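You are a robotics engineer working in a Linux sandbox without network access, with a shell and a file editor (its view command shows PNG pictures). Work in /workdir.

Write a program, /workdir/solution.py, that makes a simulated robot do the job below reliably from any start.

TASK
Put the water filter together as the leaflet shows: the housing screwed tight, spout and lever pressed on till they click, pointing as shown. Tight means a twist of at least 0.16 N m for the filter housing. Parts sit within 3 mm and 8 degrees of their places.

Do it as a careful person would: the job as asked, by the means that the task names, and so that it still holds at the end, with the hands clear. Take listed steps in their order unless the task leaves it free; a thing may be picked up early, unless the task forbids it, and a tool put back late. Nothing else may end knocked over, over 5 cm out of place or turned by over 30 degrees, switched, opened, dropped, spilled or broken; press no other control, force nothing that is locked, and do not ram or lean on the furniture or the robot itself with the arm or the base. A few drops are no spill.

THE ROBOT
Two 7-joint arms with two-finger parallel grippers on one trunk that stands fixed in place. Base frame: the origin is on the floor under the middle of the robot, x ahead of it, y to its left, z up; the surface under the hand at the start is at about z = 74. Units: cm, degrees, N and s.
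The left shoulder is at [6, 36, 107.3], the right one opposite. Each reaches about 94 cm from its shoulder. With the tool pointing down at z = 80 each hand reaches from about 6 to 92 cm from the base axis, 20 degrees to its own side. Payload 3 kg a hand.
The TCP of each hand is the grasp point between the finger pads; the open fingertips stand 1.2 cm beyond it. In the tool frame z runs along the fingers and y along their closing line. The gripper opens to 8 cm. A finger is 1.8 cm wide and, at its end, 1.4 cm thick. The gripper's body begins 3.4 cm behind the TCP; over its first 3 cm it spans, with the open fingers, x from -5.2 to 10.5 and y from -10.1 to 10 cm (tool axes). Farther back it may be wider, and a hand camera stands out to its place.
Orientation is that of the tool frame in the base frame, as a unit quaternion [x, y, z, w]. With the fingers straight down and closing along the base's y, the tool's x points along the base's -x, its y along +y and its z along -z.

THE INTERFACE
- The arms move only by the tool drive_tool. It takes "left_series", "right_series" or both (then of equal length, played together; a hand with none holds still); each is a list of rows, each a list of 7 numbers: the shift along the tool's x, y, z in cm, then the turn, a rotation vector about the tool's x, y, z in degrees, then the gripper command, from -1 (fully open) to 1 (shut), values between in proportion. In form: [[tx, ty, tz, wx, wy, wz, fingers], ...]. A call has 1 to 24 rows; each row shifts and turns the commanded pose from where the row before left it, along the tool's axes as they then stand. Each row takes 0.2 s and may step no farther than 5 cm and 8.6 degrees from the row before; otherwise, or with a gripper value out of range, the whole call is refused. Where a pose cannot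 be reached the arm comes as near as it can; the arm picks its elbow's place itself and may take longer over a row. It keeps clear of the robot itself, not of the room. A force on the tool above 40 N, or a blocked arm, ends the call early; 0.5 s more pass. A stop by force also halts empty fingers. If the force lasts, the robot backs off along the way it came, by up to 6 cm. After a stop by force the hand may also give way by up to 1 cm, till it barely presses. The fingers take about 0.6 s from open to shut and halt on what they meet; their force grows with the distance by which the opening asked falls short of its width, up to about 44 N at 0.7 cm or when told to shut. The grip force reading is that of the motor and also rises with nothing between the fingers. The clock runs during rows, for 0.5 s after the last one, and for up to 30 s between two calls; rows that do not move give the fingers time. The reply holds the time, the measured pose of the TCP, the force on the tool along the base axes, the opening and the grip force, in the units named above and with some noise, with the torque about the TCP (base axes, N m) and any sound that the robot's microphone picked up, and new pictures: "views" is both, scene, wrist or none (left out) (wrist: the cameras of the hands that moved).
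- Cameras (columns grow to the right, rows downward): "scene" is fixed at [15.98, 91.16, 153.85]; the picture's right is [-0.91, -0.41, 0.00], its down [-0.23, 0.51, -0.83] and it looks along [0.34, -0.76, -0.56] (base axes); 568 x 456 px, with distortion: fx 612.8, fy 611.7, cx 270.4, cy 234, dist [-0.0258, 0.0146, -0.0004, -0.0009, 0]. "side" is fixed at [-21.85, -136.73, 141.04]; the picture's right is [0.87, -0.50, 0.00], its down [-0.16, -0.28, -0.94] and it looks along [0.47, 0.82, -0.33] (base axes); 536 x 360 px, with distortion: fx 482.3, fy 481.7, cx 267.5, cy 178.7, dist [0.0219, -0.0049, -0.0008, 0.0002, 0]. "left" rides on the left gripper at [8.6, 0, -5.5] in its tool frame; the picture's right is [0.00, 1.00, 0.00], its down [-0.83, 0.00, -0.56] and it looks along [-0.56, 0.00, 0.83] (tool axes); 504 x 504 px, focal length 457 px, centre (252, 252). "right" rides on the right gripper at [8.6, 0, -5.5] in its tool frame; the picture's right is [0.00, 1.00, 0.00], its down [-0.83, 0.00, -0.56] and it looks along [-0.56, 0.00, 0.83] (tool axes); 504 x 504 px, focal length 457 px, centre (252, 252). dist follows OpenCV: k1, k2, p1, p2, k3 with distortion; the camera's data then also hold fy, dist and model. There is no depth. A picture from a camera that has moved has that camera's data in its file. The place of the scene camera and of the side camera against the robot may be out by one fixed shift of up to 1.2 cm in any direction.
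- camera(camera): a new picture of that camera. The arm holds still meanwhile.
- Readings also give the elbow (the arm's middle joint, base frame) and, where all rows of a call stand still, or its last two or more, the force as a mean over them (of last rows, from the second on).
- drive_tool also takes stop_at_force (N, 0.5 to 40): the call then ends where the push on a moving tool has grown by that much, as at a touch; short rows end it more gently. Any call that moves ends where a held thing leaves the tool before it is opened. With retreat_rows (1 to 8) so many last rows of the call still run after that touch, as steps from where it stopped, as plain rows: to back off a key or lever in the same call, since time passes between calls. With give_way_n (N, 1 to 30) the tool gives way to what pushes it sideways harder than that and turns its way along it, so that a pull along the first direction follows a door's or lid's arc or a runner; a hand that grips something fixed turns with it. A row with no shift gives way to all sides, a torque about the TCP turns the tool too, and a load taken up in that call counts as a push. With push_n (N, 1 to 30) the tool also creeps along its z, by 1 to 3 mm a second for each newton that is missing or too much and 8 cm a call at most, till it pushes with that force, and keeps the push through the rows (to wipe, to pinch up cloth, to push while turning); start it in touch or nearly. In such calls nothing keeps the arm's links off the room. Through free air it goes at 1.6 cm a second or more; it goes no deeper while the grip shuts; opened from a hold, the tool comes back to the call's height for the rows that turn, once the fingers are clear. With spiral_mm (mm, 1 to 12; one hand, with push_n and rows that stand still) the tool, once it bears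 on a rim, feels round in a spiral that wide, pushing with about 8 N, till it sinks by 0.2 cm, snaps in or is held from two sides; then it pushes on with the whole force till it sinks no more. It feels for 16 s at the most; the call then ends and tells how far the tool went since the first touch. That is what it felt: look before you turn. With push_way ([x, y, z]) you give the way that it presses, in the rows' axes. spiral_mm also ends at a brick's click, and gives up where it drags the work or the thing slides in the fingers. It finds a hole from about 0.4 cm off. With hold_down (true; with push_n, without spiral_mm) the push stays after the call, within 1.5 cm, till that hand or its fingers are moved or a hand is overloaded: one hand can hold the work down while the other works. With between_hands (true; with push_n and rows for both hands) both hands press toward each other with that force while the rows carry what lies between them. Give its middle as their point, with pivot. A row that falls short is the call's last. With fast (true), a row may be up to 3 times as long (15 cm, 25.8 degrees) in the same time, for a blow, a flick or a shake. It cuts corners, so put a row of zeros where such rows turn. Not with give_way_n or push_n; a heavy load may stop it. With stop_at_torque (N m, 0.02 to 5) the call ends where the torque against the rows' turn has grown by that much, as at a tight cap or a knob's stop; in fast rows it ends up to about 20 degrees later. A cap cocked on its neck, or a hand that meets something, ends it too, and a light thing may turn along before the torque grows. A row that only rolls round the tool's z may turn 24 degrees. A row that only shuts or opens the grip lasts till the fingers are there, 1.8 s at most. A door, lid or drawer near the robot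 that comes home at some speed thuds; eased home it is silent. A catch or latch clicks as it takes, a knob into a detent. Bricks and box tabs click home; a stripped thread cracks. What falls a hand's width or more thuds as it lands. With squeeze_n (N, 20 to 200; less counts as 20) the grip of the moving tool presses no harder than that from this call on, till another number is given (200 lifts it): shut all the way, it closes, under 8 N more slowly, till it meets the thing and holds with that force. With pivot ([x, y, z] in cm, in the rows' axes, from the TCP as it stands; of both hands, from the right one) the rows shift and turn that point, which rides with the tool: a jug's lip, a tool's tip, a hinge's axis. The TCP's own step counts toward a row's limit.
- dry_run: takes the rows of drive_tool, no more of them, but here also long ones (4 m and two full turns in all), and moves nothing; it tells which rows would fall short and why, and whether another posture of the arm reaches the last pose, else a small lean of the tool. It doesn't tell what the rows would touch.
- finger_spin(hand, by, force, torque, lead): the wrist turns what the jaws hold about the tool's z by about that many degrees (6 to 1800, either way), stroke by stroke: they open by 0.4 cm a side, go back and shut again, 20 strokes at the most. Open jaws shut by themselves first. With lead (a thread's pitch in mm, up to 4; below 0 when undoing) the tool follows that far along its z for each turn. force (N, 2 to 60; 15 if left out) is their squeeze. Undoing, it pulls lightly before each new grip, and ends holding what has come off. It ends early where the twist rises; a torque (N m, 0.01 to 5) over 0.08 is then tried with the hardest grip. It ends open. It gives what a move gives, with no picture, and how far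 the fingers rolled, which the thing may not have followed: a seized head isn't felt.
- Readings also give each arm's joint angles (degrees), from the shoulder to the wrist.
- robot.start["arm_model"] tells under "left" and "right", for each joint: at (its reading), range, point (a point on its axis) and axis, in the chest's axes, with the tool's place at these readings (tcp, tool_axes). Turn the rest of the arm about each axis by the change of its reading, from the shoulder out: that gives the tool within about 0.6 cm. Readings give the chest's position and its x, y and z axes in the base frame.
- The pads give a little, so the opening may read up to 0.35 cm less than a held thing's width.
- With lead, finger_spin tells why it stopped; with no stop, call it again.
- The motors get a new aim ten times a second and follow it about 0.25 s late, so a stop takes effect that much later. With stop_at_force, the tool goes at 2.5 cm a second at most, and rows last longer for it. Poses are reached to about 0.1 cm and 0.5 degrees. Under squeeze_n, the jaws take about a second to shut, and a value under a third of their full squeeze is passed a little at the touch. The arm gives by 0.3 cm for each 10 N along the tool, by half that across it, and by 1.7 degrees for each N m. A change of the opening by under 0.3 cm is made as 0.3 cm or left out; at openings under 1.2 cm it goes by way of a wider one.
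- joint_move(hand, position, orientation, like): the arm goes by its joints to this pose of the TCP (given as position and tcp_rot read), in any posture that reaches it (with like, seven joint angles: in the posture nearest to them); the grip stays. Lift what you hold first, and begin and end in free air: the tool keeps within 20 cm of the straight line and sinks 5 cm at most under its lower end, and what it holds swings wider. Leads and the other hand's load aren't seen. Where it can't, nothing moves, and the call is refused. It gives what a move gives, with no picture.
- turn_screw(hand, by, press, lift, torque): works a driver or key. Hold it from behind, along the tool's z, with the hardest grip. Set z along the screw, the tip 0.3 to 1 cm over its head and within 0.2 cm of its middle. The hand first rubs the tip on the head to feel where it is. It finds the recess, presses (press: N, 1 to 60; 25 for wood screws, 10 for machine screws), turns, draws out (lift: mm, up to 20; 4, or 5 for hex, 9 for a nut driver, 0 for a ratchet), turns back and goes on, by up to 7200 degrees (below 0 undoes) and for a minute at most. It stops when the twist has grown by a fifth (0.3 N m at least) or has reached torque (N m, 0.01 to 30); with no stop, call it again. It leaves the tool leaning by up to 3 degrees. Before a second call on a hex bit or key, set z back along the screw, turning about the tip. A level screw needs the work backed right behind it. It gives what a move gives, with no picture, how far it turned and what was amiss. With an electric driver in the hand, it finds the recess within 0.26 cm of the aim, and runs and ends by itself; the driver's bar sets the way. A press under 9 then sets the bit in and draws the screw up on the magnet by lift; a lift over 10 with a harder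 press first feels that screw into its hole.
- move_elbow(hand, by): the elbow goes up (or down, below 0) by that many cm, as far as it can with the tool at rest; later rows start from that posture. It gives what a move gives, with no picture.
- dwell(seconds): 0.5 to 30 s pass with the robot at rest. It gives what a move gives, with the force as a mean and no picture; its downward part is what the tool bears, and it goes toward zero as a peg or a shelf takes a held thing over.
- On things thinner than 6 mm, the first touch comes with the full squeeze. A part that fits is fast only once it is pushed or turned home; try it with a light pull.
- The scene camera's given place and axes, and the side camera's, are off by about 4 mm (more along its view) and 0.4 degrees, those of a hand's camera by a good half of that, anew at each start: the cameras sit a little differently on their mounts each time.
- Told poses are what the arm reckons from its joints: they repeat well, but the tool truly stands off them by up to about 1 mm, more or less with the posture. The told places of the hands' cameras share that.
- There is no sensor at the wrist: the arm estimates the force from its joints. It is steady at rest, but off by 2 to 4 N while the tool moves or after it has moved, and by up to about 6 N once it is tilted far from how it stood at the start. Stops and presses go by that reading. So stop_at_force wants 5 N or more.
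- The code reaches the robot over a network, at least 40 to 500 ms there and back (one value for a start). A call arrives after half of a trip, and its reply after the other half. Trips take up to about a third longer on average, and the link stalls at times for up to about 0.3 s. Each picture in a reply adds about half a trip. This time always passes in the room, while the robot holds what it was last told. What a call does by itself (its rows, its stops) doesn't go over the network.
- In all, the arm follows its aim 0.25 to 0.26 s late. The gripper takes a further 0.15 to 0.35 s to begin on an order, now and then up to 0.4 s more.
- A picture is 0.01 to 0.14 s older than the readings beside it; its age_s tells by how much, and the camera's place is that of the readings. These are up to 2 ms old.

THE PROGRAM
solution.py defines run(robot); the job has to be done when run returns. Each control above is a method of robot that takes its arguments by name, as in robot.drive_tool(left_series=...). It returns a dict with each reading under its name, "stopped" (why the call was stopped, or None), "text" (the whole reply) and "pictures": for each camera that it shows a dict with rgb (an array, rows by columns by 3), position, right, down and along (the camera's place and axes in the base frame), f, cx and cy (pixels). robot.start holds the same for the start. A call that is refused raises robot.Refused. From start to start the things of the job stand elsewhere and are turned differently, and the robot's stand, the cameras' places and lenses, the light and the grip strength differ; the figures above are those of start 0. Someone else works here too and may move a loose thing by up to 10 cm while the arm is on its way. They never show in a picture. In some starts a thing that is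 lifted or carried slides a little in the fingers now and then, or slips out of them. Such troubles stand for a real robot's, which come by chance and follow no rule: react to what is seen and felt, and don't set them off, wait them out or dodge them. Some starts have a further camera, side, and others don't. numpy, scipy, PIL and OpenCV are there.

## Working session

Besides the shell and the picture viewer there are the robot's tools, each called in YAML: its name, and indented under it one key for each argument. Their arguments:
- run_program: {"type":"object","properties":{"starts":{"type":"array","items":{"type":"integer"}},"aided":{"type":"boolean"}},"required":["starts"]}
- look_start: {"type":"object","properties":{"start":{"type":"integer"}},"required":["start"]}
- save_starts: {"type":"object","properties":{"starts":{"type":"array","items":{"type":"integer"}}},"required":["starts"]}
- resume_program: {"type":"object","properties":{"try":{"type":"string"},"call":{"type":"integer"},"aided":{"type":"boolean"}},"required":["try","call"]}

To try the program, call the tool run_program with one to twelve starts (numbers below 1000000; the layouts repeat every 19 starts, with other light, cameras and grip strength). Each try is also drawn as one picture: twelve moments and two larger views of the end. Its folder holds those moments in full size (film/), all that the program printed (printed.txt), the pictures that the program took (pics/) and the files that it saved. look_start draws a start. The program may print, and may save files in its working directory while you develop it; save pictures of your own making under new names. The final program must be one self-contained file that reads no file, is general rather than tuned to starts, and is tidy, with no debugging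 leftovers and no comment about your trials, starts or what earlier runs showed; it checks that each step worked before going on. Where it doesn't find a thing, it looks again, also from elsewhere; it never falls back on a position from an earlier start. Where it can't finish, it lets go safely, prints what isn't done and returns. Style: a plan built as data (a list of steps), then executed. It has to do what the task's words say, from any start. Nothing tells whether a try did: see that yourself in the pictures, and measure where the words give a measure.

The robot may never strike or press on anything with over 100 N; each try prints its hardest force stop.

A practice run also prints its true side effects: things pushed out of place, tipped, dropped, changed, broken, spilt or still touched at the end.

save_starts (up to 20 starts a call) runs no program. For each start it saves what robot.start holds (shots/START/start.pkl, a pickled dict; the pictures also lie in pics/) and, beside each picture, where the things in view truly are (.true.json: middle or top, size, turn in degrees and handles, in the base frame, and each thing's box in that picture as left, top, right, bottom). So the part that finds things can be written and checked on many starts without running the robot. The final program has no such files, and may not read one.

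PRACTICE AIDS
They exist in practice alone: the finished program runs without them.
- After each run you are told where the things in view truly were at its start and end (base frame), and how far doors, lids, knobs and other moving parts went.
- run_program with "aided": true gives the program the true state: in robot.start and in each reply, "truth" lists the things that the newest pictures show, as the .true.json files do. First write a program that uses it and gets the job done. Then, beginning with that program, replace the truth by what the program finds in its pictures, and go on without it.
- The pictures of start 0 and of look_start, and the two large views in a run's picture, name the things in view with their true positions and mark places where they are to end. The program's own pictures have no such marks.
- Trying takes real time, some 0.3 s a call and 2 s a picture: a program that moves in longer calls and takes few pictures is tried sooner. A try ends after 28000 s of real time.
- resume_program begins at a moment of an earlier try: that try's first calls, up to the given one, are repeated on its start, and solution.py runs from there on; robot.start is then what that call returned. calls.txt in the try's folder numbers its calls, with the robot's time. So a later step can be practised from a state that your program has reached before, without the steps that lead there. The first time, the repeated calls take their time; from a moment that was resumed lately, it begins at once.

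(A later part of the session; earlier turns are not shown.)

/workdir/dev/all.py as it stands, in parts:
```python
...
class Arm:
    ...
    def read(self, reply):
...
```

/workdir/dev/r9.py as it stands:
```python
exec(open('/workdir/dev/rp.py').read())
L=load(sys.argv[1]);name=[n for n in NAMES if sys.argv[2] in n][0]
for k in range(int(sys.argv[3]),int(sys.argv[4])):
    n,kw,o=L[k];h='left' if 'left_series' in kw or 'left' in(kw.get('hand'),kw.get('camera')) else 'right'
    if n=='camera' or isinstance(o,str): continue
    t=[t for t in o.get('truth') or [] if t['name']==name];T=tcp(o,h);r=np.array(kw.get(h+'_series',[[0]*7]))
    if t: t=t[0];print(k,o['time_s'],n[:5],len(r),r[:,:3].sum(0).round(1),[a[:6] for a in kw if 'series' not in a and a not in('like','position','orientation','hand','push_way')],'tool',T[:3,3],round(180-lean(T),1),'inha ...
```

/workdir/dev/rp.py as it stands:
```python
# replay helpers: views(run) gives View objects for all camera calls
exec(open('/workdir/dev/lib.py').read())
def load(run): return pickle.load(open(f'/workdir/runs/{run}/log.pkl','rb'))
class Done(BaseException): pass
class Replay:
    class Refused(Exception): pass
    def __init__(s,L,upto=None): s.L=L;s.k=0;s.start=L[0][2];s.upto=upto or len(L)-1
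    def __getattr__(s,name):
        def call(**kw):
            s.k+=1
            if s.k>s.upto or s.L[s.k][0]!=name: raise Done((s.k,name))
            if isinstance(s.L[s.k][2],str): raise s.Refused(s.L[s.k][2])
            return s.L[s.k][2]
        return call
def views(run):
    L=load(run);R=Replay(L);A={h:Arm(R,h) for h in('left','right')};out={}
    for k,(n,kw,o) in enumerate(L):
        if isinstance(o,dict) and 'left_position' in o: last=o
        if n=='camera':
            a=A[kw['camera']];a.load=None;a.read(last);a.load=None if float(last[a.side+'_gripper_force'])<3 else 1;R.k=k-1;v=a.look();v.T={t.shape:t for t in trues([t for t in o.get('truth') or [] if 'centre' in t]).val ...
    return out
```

View /workdir/dev/m1.png

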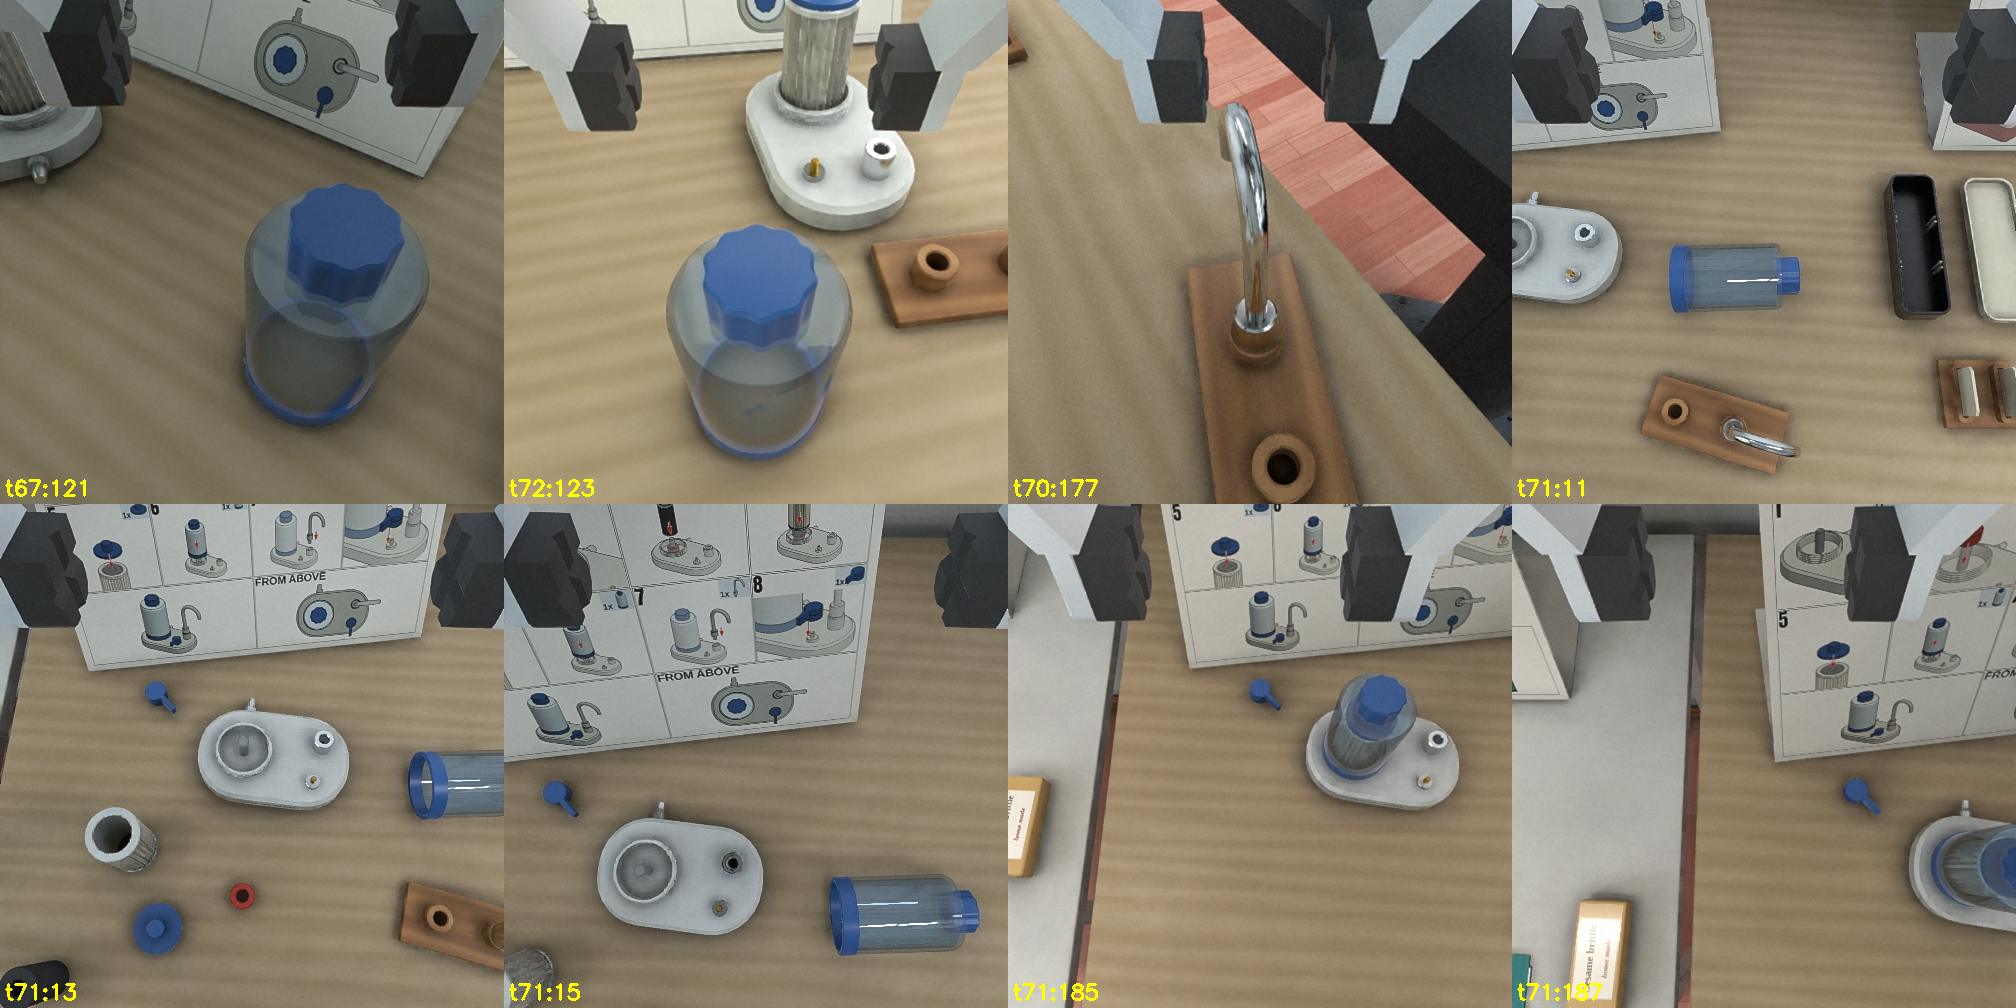

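```bash
cd /workdir/dev && python r9.py 027_start67 housing 108 122 | cut -c1-250; cat > s1.py <<'E'
# dumps the close views before each take, and after each seating, with the true state
exec(open('/workdir/dev/rp.py').read())
import re
out=[]
for d in sorted(glob.glob('/workdir/runs/02[67]_*')):
    r=os.path.basename(d)
    if not os.path.exists(d+'/log.pkl'): continue
    V=views(r);L=load(r);T={};TT={}
    for k,(n,kw,o) in enumerate(L):
        if isinstance(o,dict):
            T.update({t['name']:t for t in o.get('truth') or [] if 'centre' in t});TT[k]=dict(T)
    part=None
    for line in open(d+'/notes.txt'):
        m=re.match(r' *(\d+) +\S+ (TAKE (\w+)|CHECK_SEAT)',line)
        if not m: continue
        k=int(m[1]);part=m[3] or part
        k=min(j for j in V if j>k) if m[3] else k
        v=V[k];out.append(dict(run=r,k=k,what='take' if m[3] else 'seat',part=part,rgb=v.rgb,f=v.focal,c=v.centre,pose=v.pose,aim=v.tool,w=v.w,truth=TT[k]))
pickle.dump(out,open('close.pkl','wb'));print(len(out))
E
python s1.py
```

```text
109 192.7 drive 24 [ 5.4  4.  -9.7] [] tool [ 59.66 -25.21  90.07] 43.5 inhand [ 5.65 -0.01  1.9 ] yaw -0.5 tilt 34 c [59.6, -28.0, 84.8] w 3.84 28.2  
110 195.6 drive 11 [1.2 2.6 1.8] [] tool [ 56.7  -24.86  87.93] 71.8 inhand [ 5.62 -0.03  1.89] yaw -0.4 tilt 6 c [56.7, -24.8, 82.0] w 3.84 28.2  
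112 197.5 drive 1 [0.7 0.  0.3] [] tool [ 56.65 -24.77  87.19] 71.7 inhand [ 5.68 -0.03  1.89] yaw -1.7 tilt 6 c [56.7, -24.7, 81.2] w 3.84 28.3  
113 199.3 drive 12 [1.4 0.  0.5] ['stop_a'] tool [ 56.66 -24.77  86.8 ] 71.9 inhand [ 5.7  -0.02  1.88] yaw -1.7 tilt 6 c [56.7, -24.7, 80.8] w 3.84 28.2 stopped in row 6 (right hand): the force on t 
114 200.4 drive 1 [0. 0. 0.] [] tool [ 56.66 -24.77  86.79] 71.8 inhand [ 6.19 -0.15  1.32] yaw -1.9 tilt 0 c [57.3, -25.1, 80.5] w 5.64 0.1  
115 202.1 drive 5 [-6.7 -0.1 -2.2] [] tool [ 56.64 -24.78  93.76] 71.7 inhand [12.81 -0.12  3.5 ] yaw -1.7 tilt 0 c [57.3, -25.1, 80.5] w 5.64 0.0  
116 203.7 drive 3 [-11.2  -0.1  -3.6] [] tool [ 56.71 -24.86 105.57] 71.6 inhand [23.98 -0.03  7.35] yaw -1.5 tilt 0 c [57.3, -25.1, 80.5] w 5.64 0.0  
117 207.0 joint 1 [0 0 0] [] tool [ 37.99 -51.96 108.02] 0.0 inhand [-19.2   26.94  27.52] yaw 135.2 tilt 0 c [57.3, -25.1, 80.5] w 5.64 0.0  
118 210.7 joint 1 [0 0 0] [] tool [ 54.87 -22.97  98.18] 0.1 inhand [-1.03 -3.04 17.68] yaw 105.5 tilt 0 c [57.3, -25.1, 80.5] w 5.18 0.0  
119 211.6 drive 1 [0.  0.1 3.8] [] tool [ 54.78 -22.94  94.46] 0.2 inhand [-1.08 -3.1  13.97] yaw 104.9 tilt 0 c [57.3, -25.1, 80.5] w 5.18 0.1  
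120 212.7 drive 1 [0. 0. 0.] [] tool [ 54.78 -22.95  94.4 ] 0.1 inhand [-1.07 -3.12 13.9 ] yaw 104.9 tilt 0 c [57.3, -25.1, 80.5] w 5.58 0.0  
166
```

```bash
cd /workdir/dev; wc -l src/*; cat build.sh; cat tail.py; cat src/g_arm.py
```

```text
   93 src/a_geometry.py
  192 src/b_solids.py
   78 src/c_chain.py
   68 src/d_parts.py
  156 src/e_vision.py
  136 src/f_find.py
  131 src/g_arm.py
  235 src/h_planning.py
  456 src/i_job.py
 1545 total
#!/bin/bash
cd /workdir/dev; if [ "$1" = final ]; then cat src/*.py > ../solution.py; else cat src/*.py tail.py > ../solution.py; fi
python -c "import ast;ast.parse(open('/workdir/solution.py').read())"; wc -l ../solution.py


# ---- development logging
import pickle, time, traceback
np.set_printoptions(precision=2, suppress=True, linewidth=200)
_LOG, _NOTES, _ST = [], [], {'t': 0, 'truth': {}}
_CEN={'seal':('rubber seal',(0,0,.6)),'cartridge':('carbon cartridge',(0,0,3.65)),'sleeve':('pleated sleeve',(0,0,4.2)),'stopper':('cartridge stopper',(0,0,1.3)),'housing':('filter housing',(0,0,6.5)),'spout':('filter spout',(2.45,0,5.87)),'lever':('filter lever',(0,-1.05,.9)),'base':('water filter base',(0,.9,2.9)),'stand':('spout stand',(0,0,1.35))}
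def _say(*a): _NOTES.append(f"{len(_LOG)-1:3d} {_ST['t']:6.1f} "+' '.join(str(x) for x in a))
def _err(name, thing):
    t=_ST['truth'].get(_CEN[name][0]); c=carry(thing.pose,_CEN[name][1]); s=f"{name} {c} h{heading(thing.pose):.1f} l{lean(thing.pose):.1f}"
    return s+(f" ERR {c-t['centre']} true yaw {t['yaw']} tilt {t['tilt']}" if t else '')
def _inhand(o):
    j=_ST.get('job')
    if not j or 'left_position' not in o: return
    for h,a in j.arms.items():
        if a.load is None: _ST.pop(h,None); continue
        n=next((n for n,k in KINDS.items() if k.shape is a.load.shape),'seal'); t=[t for t in o.get('truth') or [] if t['name']==_CEN[n][0]]
        if not t: continue
        p=carry(inverse(frame(o[h+'_position'],Rotation.from_quat(o[h+'_tcp_rot']).as_matrix())),t[0]['centre'])
        p0=_ST.get(h,carry(a.load.pose,_CEN[n][1]))
        if np.linalg.norm(p-p0)>.25: _say('  SLID',n,p-p0,'tilt',t[0]['tilt'],'z',t[0]['centre'][2],'w',o[h+'_width']); p0=p
        _ST[h]=p0
def _moved(o):
    j=_ST.get('job'); last=_ST.setdefault('last',{})
    for t in o.get('truth') or []:
        if 'tilt' not in t or 'centre' not in t or t['name'].startswith('divider') or t['name']=='leaflet': continue
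        p=last.get(t['name']); last[t['name']]=t
        if p is None: continue
        near=min([np.linalg.norm(np.subtract(o[h+'_position'],t['centre'])) for h in('left','right') if h+'_position' in o] or [0])
        held=j and any(a.load is not None and _CEN[next((n for n,k in KINDS.items() if k.shape is a.load.shape),'seal')][0]==t['name'] for a in j.arms.values())
        d=np.subtract(t['centre'],p['centre'])
        if not held and (np.linalg.norm(d)>1.6 or abs(t['tilt']-p['tilt'])>10): _say('  MOVED',t['name'],d,'to',t['centre'],'tilt',t['tilt'],'dyaw',wrap(t['yaw']-p['yaw']),'hand',round(near))
    _ST['now']=last
def _state():
    n=_ST.get('now',{}); b=n.get('water filter base')
    if not b: return ''
    B=frame(b['centre'])@turn(Z,b['yaw'])@frame(-np.array(_CEN['base'][1]))
    return f"base {b['centre'][:2]} {b['yaw']} "+' '.join(f"{k} {carry(inverse(B),n[v[0]]['centre']).round(1)} y{wrap(n[v[0]]['yaw']-b['yaw']):.0f} t{n[v[0]]['tilt']}" for k,v in _CEN.items() if k==_ST.get('part') and v[0] in n)
class _Proxy:
    def __init__(s, robot): s._r = robot; s.start = robot.start; s.Refused = robot.Refused; _LOG.append(('start', {}, dict(robot.start)))
    def __getattr__(s, name):
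        def call(**kw):
            try: o = getattr(s._r, name)(**kw)
            except s.Refused as e: _LOG.append((name, kw, str(e))); _say('REFUSED',name,e); raise
            _LOG.append((name, kw, dict(o))); _ST['t']=o.get('time_s',_ST['t'])
            if name=='camera': _ST['truth']={t['name']:t for t in o.get('truth') or [] if 'centre' in t}
            _inhand(o); _moved(o)
            h='left' if 'left_series' in kw or kw.get('hand')=='left' else 'right'
            if o.get('stopped') or o.get('heard') or 'push_n' in kw: _say('   *',name,{k:v for k,v in kw.items() if 'series' not in k and k not in('position','like','orientation')},'|',str(o.get('stopped'))[:70],'| heard',o.get('heard'),'z',o[h+'_position'][2],'F',o[h+'_contact_force'],'T',o[h+'_wrist_torque'],'w',o[h+'_width'],'j7',o[h+'_joint angles'][6],_state())
            return o
        return call
def _wrap(cls,name,after=None,before=None):
    f=getattr(cls,name)
    def g(*a,**k):
        if before: before(*a,**k)
        try: r=f(*a,**k)
        except Trouble as e:
            if not getattr(e,'said',0): _say('TROUBLE in',name,e); e.said=1
            raise
        if after: after(r,*a,**k)
        return r
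    setattr(cls,name,g)
_fit=fit
def fit(*a,**k):
    r=_fit(*a,**k); _ST['sup']=r[1]; return r
_wrap(Search,'judge',lambda r,*a,**k:_ST.update(score=r[0]))
_wrap(Job,'note',lambda r,j,n,t:_say('  note',_err(n,t),f"sup {_ST.get('sup',0):.2f} score {_ST.get('score',0):.2f}"))
_wrap(Job,'see_load',lambda r,j,arm,*a:_say('  load',_err(next((n for n,k in KINDS.items() if k.shape is arm.load.shape),'seal'),arm.held),f"sup {r:.2f} w {arm.width} inhand {arm.load.pose[:3,3]}"))
_wrap(Job,'take',lambda r,j,s,leg:None,lambda j,s,leg:_say('TAKE',s.part,leg.arm.side,'tilt',round(lean(leg.grip.tool@DOWN)),'worth',round(leg.worth,1)))
for _n in 'survey look_for set_down seat tighten click check_seat'.split(): _wrap(Job,_n,None,lambda *a,_n=_n,**k:_say(_n.upper()))
_wrap(Job,'put');_wrap(Job,'do',None,lambda j,s:_ST.update(job=j,part=s.part))
_run = run
def run(robot):
    try: _run(_Proxy(robot))
    except Exception: print(traceback.format_exc()[-100:]); _say(traceback.format_exc())
    finally: pickle.dump(_LOG, open('log.pkl', 'wb')); open('notes.txt','w').write('\n'.join(_NOTES)+'\n')


# ---------------------------------------------------------------- one arm

SLACK = 1.8


class Trouble(Exception):
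    """Something did not go as it should. The step may be tried again."""


class Dropped(Trouble):
    """What the hand held has left it."""


class Arm:
    """One arm with its gripper and camera.

    `aim` is where the tool is taken to be, `load` what it holds (in the tool frame) and `grip` how it took that.
    """

    def __init__(self, robot, side):
        start = robot.start
        chest = frame(start["chest position"], np.array(start["chest axes"]).T)
        self.robot, self.side, self.chain = robot, side, Chain(start["arm_model"][side], chest)
        self.park = shift(38, 52 if side == "left" else -52, TABLE + 34) @ DOWN
        self.mount, self.mount_support = CAMERA, 0.7
        self.opening, self.load, self.grip, self.heard = 8.0, None, None, ""
        self.read(start)
        self.aim = self.pose

    def read(self, reply):
        def reading(name):
            return np.array(reply[f"{self.side}_{name}"], float)

        self.pose = frame(reading("position"), Rotation.from_quat(reading("tcp_rot")).as_matrix())
        self.joints, self.width = reading("joint angles"), float(reading("width"))
        self.heard += str(reply.get("heard") or "")
        stopped = reply.get("stopped")
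        if self.load and (self.width < self.opening + 0.05 or "left the tool" in str(stopped)):
            self.aim = self.pose
            raise Dropped(f"a part slipped out of the {self.side} hand")
        return stopped

    @property
    def held(self):
        return self.load.moved(self.aim)

    @property
    def bodies(self):
        return hand(self.width) + [self.load] * bool(self.load)

    def play(self, path, **options):
        """Go through the poses. Gives the reason if the robot stopped early."""
        for begin in range(0, len(path), 24):
            rows = []
            for pose in path[begin:begin + 24]:
                step = (inverse(self.aim) @ pose)[:3, 3]
                rows.append(np.r_[step, rotation_between(self.aim, pose), 1 - self.opening / 4].tolist())
                self.aim = pose
            stopped = self.read(self.robot.drive_tool(**{f"{self.side}_series": rows}, **options))
            if stopped or "push_n" in options:
                self.aim = self.pose
            if stopped:
                return stopped
        return None

    def follow(self, path):
        """Go through the poses in free air."""
        stopped = self.play(path)
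        if stopped or distance(self.pose, self.aim) > 1.5 or angle(self.pose, self.aim) > 4:
            self.aim = self.pose
            raise Trouble(f"the {self.side} arm did not get where it should: {stopped or 'out of reach'}")

    def line(self, goal, stride=4.0):
        self.follow(between(self.aim, goal, stride=stride))

    def feel_to(self, goal, force, last_stride=0.2):
        """Go straight to the goal, slowly at the end, and stop at a touch. Gives the centimetres still to go."""
        path = between(self.aim, goal, stride=last_stride, swing=2.0)
        quick = max(len(path) - int(1.2 / last_stride), 0)
        self.play(path[:quick][::-2][::-1] + path[quick:], stop_at_force=force)
        return distance(self.aim, goal)

    def feel_for_hole(self):
        """From a touch on a rim, circle with a light push downward till the load sinks in."""
        self.play([self.aim] * 3, push_n=8, spiral_mm=4, push_way=(-self.aim[2, :3]).tolist())

    def roll(self, degrees, stride, wait=0, **options):
        """Turn about the tool's z, after some rows at rest."""
        turns = [self.aim @ turn(Z, part) for part in spread(0, degrees, stride)[1:]]
        return self.play([self.aim] * wait + turns, **options)

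    def jaws(self, opening):
        self.opening = float(np.clip(opening, 0, 8))
        self.play([self.aim])

    def close_on(self, name, squeeze=9.0):
        """Shut the jaws by `squeeze` beyond the width of the grip, and check that they meet the part."""
        self.jaws(self.grip.width - squeeze)
        if not max(self.grip.width - 0.45, self.opening + 0.06) < self.width < self.grip.width + 0.25:
            raise Trouble(f"the fingers closed to {self.width:.1f} cm, not on the {name}")

    def let_go(self):
        self.load = None
        self.jaws(self.grip.width + SLACK)

    def jump(self, goal, joints):
        """Go by the joints, into the given posture."""
        try:
            stopped = self.read(self.robot.joint_move(
                hand=self.side, position=goal[:3, 3].tolist(), like=joints.tolist(),
                orientation=Rotation.from_matrix(goal[:3, :3]).as_quat().tolist()))
        except self.robot.Refused as refusal:
            stopped = str(refusal)
        self.aim = self.pose
        if stopped:
            raise Trouble(f"the {self.side} arm did not get where it should: {stopped}")

    def look(self):
        """Take a picture. The finger pads in it tell how the camera really sits on its mount."""
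        picture = self.robot.camera(camera=self.side)["pictures"][self.side]
        axes = Rotation.from_matrix(np.array([picture[name] for name in ("right", "down", "along")]).T)
        self.aim = frame(picture["position"], axes.as_matrix()) @ inverse(CAMERA)
        fingers = Thing(Fingers(self.width), np.eye(4))
        if not self.load and self.mount_support < 0.86:
            doubt = np.array([0.17, 0.17, 0.3, 0.03, 0.03, 0.15])
            seen, support = fit(fingers, [View(picture, CAMERA, [])], [], doubt, CAMERA, solid=False)
            if support > self.mount_support:
                self.mount, self.mount_support = inverse(seen.pose) @ CAMERA, support
        return View(picture, self.aim @ self.mount, [fingers.moved(self.aim)])
```

```bash
cd /workdir/dev; cat src/h_planning.py
```

```text
# ---------------------------------------------------------------- choosing grips and ways

LOOK_FROM = 7.0
CRUISE = TABLE + 23.0


class Room:
    """What stands on the table: known things, and clutter of which only the rough bulk is known."""

    def __init__(self, things, clutter):
        self.things, self.clutter = things, clutter
        self.points = np.vstack([np.zeros((0, 3))] + [thing.skin for thing in things])

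    @staticmethod
    def least_gaps(points, poses, bodies):
        gaps = np.full(len(poses), 3.0)
        for body in bodies:
            low, high = body.shape.hull.min(0) - 3, body.shape.hull.max(0) + 3
            for k, pose in enumerate(poses):
                local = carry(inverse(pose @ body.pose), points)
                local = local[((local > low) & (local < high)).all(1)]
                if len(local):
                    gaps[k] = min(gaps[k], body.shape.gap(local).min())
        return gaps

    def clearance(self, poses, bodies):
        """How near the bodies, which ride with the tool, come to a known thing at each pose; 3 cm at the most."""
        places = np.reshape(poses, (-1, 4, 4))[:, :3, 3]
        near = ((self.points > places.min(0, initial=999) - 32) & (self.points < places.max(0, initial=-999) + 32)).all(1)
        return self.least_gaps(self.points[near], poses, bodies)

    def arm_clearance(self, chain, joints):
        balls = chain.balls(joints)
        gaps = [thing.gap(balls) for thing in self.things if thing.shape is LEAFLET] + [balls[..., 2] - TABLE - 6]
        return np.min(gaps, axis=(0, 2)) - 6.0


def lowest(poses, bodies):
    """The height of the lowest point of the bodies at each pose."""
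    poses = np.reshape(poses, (-1, 4, 4))
    return (poses[:, 2, :3] @ np.vstack([body.hull for body in bodies]).T).min(1) + poses[:, 2, 3]


def way_across(chain, start, end, joints):
    """Poses that lead from start to end within the joints' ranges, by the shorter turn if it can be, and the postures."""
    short = spin_between(start, end)
    for spin in (short, short - 360 * np.sign(short)):
        path = between(start, end, spin, stride=1.5, swing=3.75)
        postures, spare = chain.follow(path, joints)
        if spare[2:].min(initial=9) > 2:
            return path, postures
    return None, None


def way_by_rows(arm, goal, room):
    """Poses that lead up, across and down to the goal, no higher than the things on the way require."""
    for height in range(0, 22, 2):
        start, end = [at_level(pose, max(arm.aim[2, 3], goal[2, 3]) + height) for pose in (arm.aim, goal)]
        across, postures = way_across(arm.chain, start, end, arm.joints)
        if across is None:
            continue
        checked = [start] * (height > 0) + across[:-1]
        if (lowest([start] + across, arm.bodies).min() > TABLE + 1
                and room.clearance(checked, arm.bodies).min(initial=3) > 1
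                and room.least_gaps(room.clutter, checked, arm.bodies).min(initial=3) > 0
                and room.arm_clearance(arm.chain, postures).min() > 1):
            return between(arm.aim, start, stride=3) + across[::-2][::-1] + between(end, goal, stride=3)
    return None


def way_up(chain, pose, joints, bodies, level, straighten):
    """Poses that lift the bodies to a level and then turn the tool part of the way to pointing down; the last posture."""
    top = raised(pose, max(level - lowest(pose, bodies)[0], 0))
    axis = np.cross(top[:3, 2], -Z)
    turned = frame(top[:3, 3], (turn(unit(axis), straighten * (180 - lean(top))) @ top)[:3, :3])
    path = [pose] + between(pose, top) * (distance(pose, top) > 0.5) + between(top, turned) * (angle(top, turned) > 5)
    postures, spare = chain.follow(path, joints)
    return path, postures[-1], spare[1:].min(initial=9)


def way_by_joints(arm, goal, room):
    """Poses that lead up from the tool and down to the goal, and the posture to swing into between them."""
    bodies, posture, ways = arm.bodies, arm.chain.postures([goal])[0][0], []
    for level, straighten in itertools.product(CRUISE + np.arange(0, 21, 4), (0.0, 0.6)):
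        up, start, spare_up = way_up(arm.chain, arm.aim, arm.joints, bodies, level, straighten)
        down, end, spare_down = way_up(arm.chain, goal, posture, bodies, level, straighten)
        sweep = np.linspace(start, end, 24)
        tools = arm.chain.forward(sweep)[0]
        margin = min(room.clearance(tools[1:-1], bodies).min() - 2.5, room.arm_clearance(arm.chain, sweep).min() - 1,
                     lowest(tools, bodies).min() - TABLE - 12, spare_up, spare_down)
        ways.append((margin, (up[1:], down[::-1], end)))
        if margin > 0:
            break
    return max(ways, key=first)[1]


class Grip(NamedTuple):
    """A way to hold a part: the tool's pose in the part's frame, and the part's width between the pads."""
    tool: np.ndarray
    width: float
    for_seating: bool
    cost: float


def grips(shape, height, width, spins=(0,), tilts=(0,), for_seating=True, cost=0.0, depth=PAD_MIDDLE):
    """The grips at a height on the part's z, `depth` beyond the TCP, that leave the part room in the hand."""
    found = []
    for spin, tilt in itertools.product(spins, tilts):
        tool = shift(z=height) @ turn(Z, spin) @ DOWN @ turn(Y, tilt) @ shift(z=-depth)
        skin = carry(inverse(tool), shape.skin)
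        if PALM.gap(skin).min() > 0.25 and Fingers(width + 0.3).gap(skin).min() > 0.04:
            found.append(Grip(tool, width, for_seating, cost + abs(tilt) / 60))
    return found


class Reach:
    """How well each arm can hold a part at a pose: by each grip, and in each of the part's equal positions."""

    def __init__(self, arms, pose, equals, grips, room):
        self.places = np.array([pose @ equal for equal in equals])
        self.worth, self.joints = {}, {}
        tools = np.array([self.places @ grip.tool for grip in grips]).reshape(-1, 4, 4)
        openings = np.repeat([grip.width + SLACK for grip in grips], len(equals))
        room_left = np.minimum(lowest(tools, hand(8)[:1]) - TABLE - 0.3, 2.0)
        for opening in set(openings):
            room_left[(openings == opening) & (lowest(tools, hand(opening)[1:]) < TABLE - 0.2)] = -1
        spares = {}
        for arm in arms:
            spares[arm], self.joints[arm] = np.full(len(tools), -90.0), np.zeros((len(tools), 7))
            some = room_left > 0.3
            if some.any():
                joints, spare = arm.chain.postures(tools[some])
                spare_above = arm.chain.solve(shift(z=LOOK_FROM) @ tools[some], joints, 4)[1]
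                spares[arm][some] = np.where(room.arm_clearance(arm.chain, joints) > 1, np.minimum(spare, spare_above), -90)
                self.joints[arm][some] = joints
        room_left[np.max(list(spares.values()), axis=0) < 5] = -1
        crowding = np.zeros(len(tools))
        for opening, height in itertools.product(set(openings), (0, 3, 6)):
            some = (openings == opening) & (room_left > 0.3)
            room_left[some] = np.minimum(room_left[some], room.clearance(shift(z=height) @ tools[some], hand(opening)))
            if height == 0:
                crowding[some] = np.clip(1 - Room.least_gaps(room.clutter, tools[some], hand(opening)), 0, 2)
        for arm in arms:
            worth = np.minimum(spares[arm], 30) / 30 + np.sqrt(np.maximum(room_left, 0)) * 1.5 - crowding
            worth -= np.abs(self.joints[arm][:, [2, 4]]).sum(1) / 200
            self.worth[arm] = np.where((spares[arm] >= 5) & (room_left > 0.3), worth, -np.inf).reshape(len(grips), -1)
            self.joints[arm] = self.joints[arm].reshape(len(grips), -1, 7)

    def by_grip(self):
        return np.max([worth.max(1) for worth in self.worth.values()], axis=0)


class Hold:
    """The reach of a part that an arm holds already."""

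    def __init__(self, arm):
        self.places = np.array([arm.held.pose])
        self.worth, self.joints = {arm: np.zeros((1, 1))}, {arm: arm.joints[None, None]}


class Leg(NamedTuple):
    """One carry: the part's pose as it is taken and as it is put down, and whether that is on its seat."""
    worth: float
    arm: Arm
    grip: Grip
    start: np.ndarray
    end: np.ndarray
    to_seat: bool = False


def best_leg(start, end, grips):
    """The best carry between two reaches that needs no change of posture on the way, or None."""
    legs = []
    likeness = np.einsum("sij,eij->se", start.places[:, :3, :3], end.places[:, :3, :3])
    turning = np.degrees(np.arccos(np.clip((likeness - 1) / 2, -1, 1)))
    for arm in start.worth:
        swing = np.abs(start.joints[arm][:, :, None] - end.joints[arm][:, None]).max(-1)
        worth = start.worth[arm][:, :, None] + end.worth[arm][:, None] - swing / 300 - turning / 250
        worth -= np.array([grip.cost for grip in grips])[:, None, None]
        ranked = np.argsort(-worth, axis=None)[:np.isfinite(worth).sum()]
        for rank in np.unique(np.geomspace(1, len(ranked), 12).astype(int)) if len(ranked) else []:
            g, s, e = np.unravel_index(ranked[rank - 1], worth.shape)
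            legs.append((worth[g, s, e], arm, grips[g], start.places[s], end.places[e], start.joints[arm][g, s]))
    for *leg, joints in sorted(legs, key=first, reverse=True):
        leg = Leg(*leg)
        tools = [place @ leg.grip.tool for place in (leg.start, leg.end)]
        level = max(tool[2, 3] for tool in tools) + LOOK_FROM
        if way_across(leg.arm.chain, *[at_level(tool, level) for tool in tools], joints)[0]:
            return leg
    return None


def best_few(grips, worth, count=10):
    order = np.argsort(-(worth - [grip.cost for grip in grips]))
    order = order[np.isfinite(worth[order])]
    return [grips[k] for k in order[::len(order) // count + 1]]


def plan_leg(arms, step, pose, seat, stops, room):
    """The next carry of a part: to its seat if one grip serves both ends, else to a stop for a new grip."""
    def reach(at, grips):
        return Reach(arms, at, step.equals, grips, room)

    seating = [grip for grip in step.grips if grip.for_seating]
    seating = [grip for grip, worth in zip(seating, reach(seat, seating).by_grip()) if np.isfinite(worth)]
    if not seating:
        raise Trouble(f"no arm can reach the seat of the {step.part}")
    at_seat = reach(seat, seating)
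    holder = next((arm for arm in arms if arm.load), None)
    if holder:
        taking, at_start = [holder.grip._replace(tool=inverse(holder.load.pose))], Hold(holder)
        direct = holder.grip.for_seating and best_leg(at_start, reach(seat, taking), taking)
    else:
        direct = best_leg(reach(pose, seating), at_seat, seating)
    if direct:
        return direct._replace(to_seat=True)
    if not holder:
        taking = best_few(step.grips, reach(pose, step.grips).by_grip())
        if not taking:
            raise Trouble(f"no arm can take the {step.part} as it lies")
        at_start = reach(pose, taking)
    seating = best_few(seating, at_seat.by_grip())
    at_seat, routes = reach(seat, seating), []
    for stop in stops:
        leg = best_leg(at_start, reach(stop, taking), taking)
        last = leg and best_leg(reach(stop, seating), at_seat, seating)
        if last:
            routes.append((leg.worth + last.worth - distance(pose, stop) / 40, leg))
        if len(routes) == 6:
            break
    if not routes:
        raise Trouble(f"there is no place to take a new grip on the {step.part}")
    return max(routes, key=first)[1]
```

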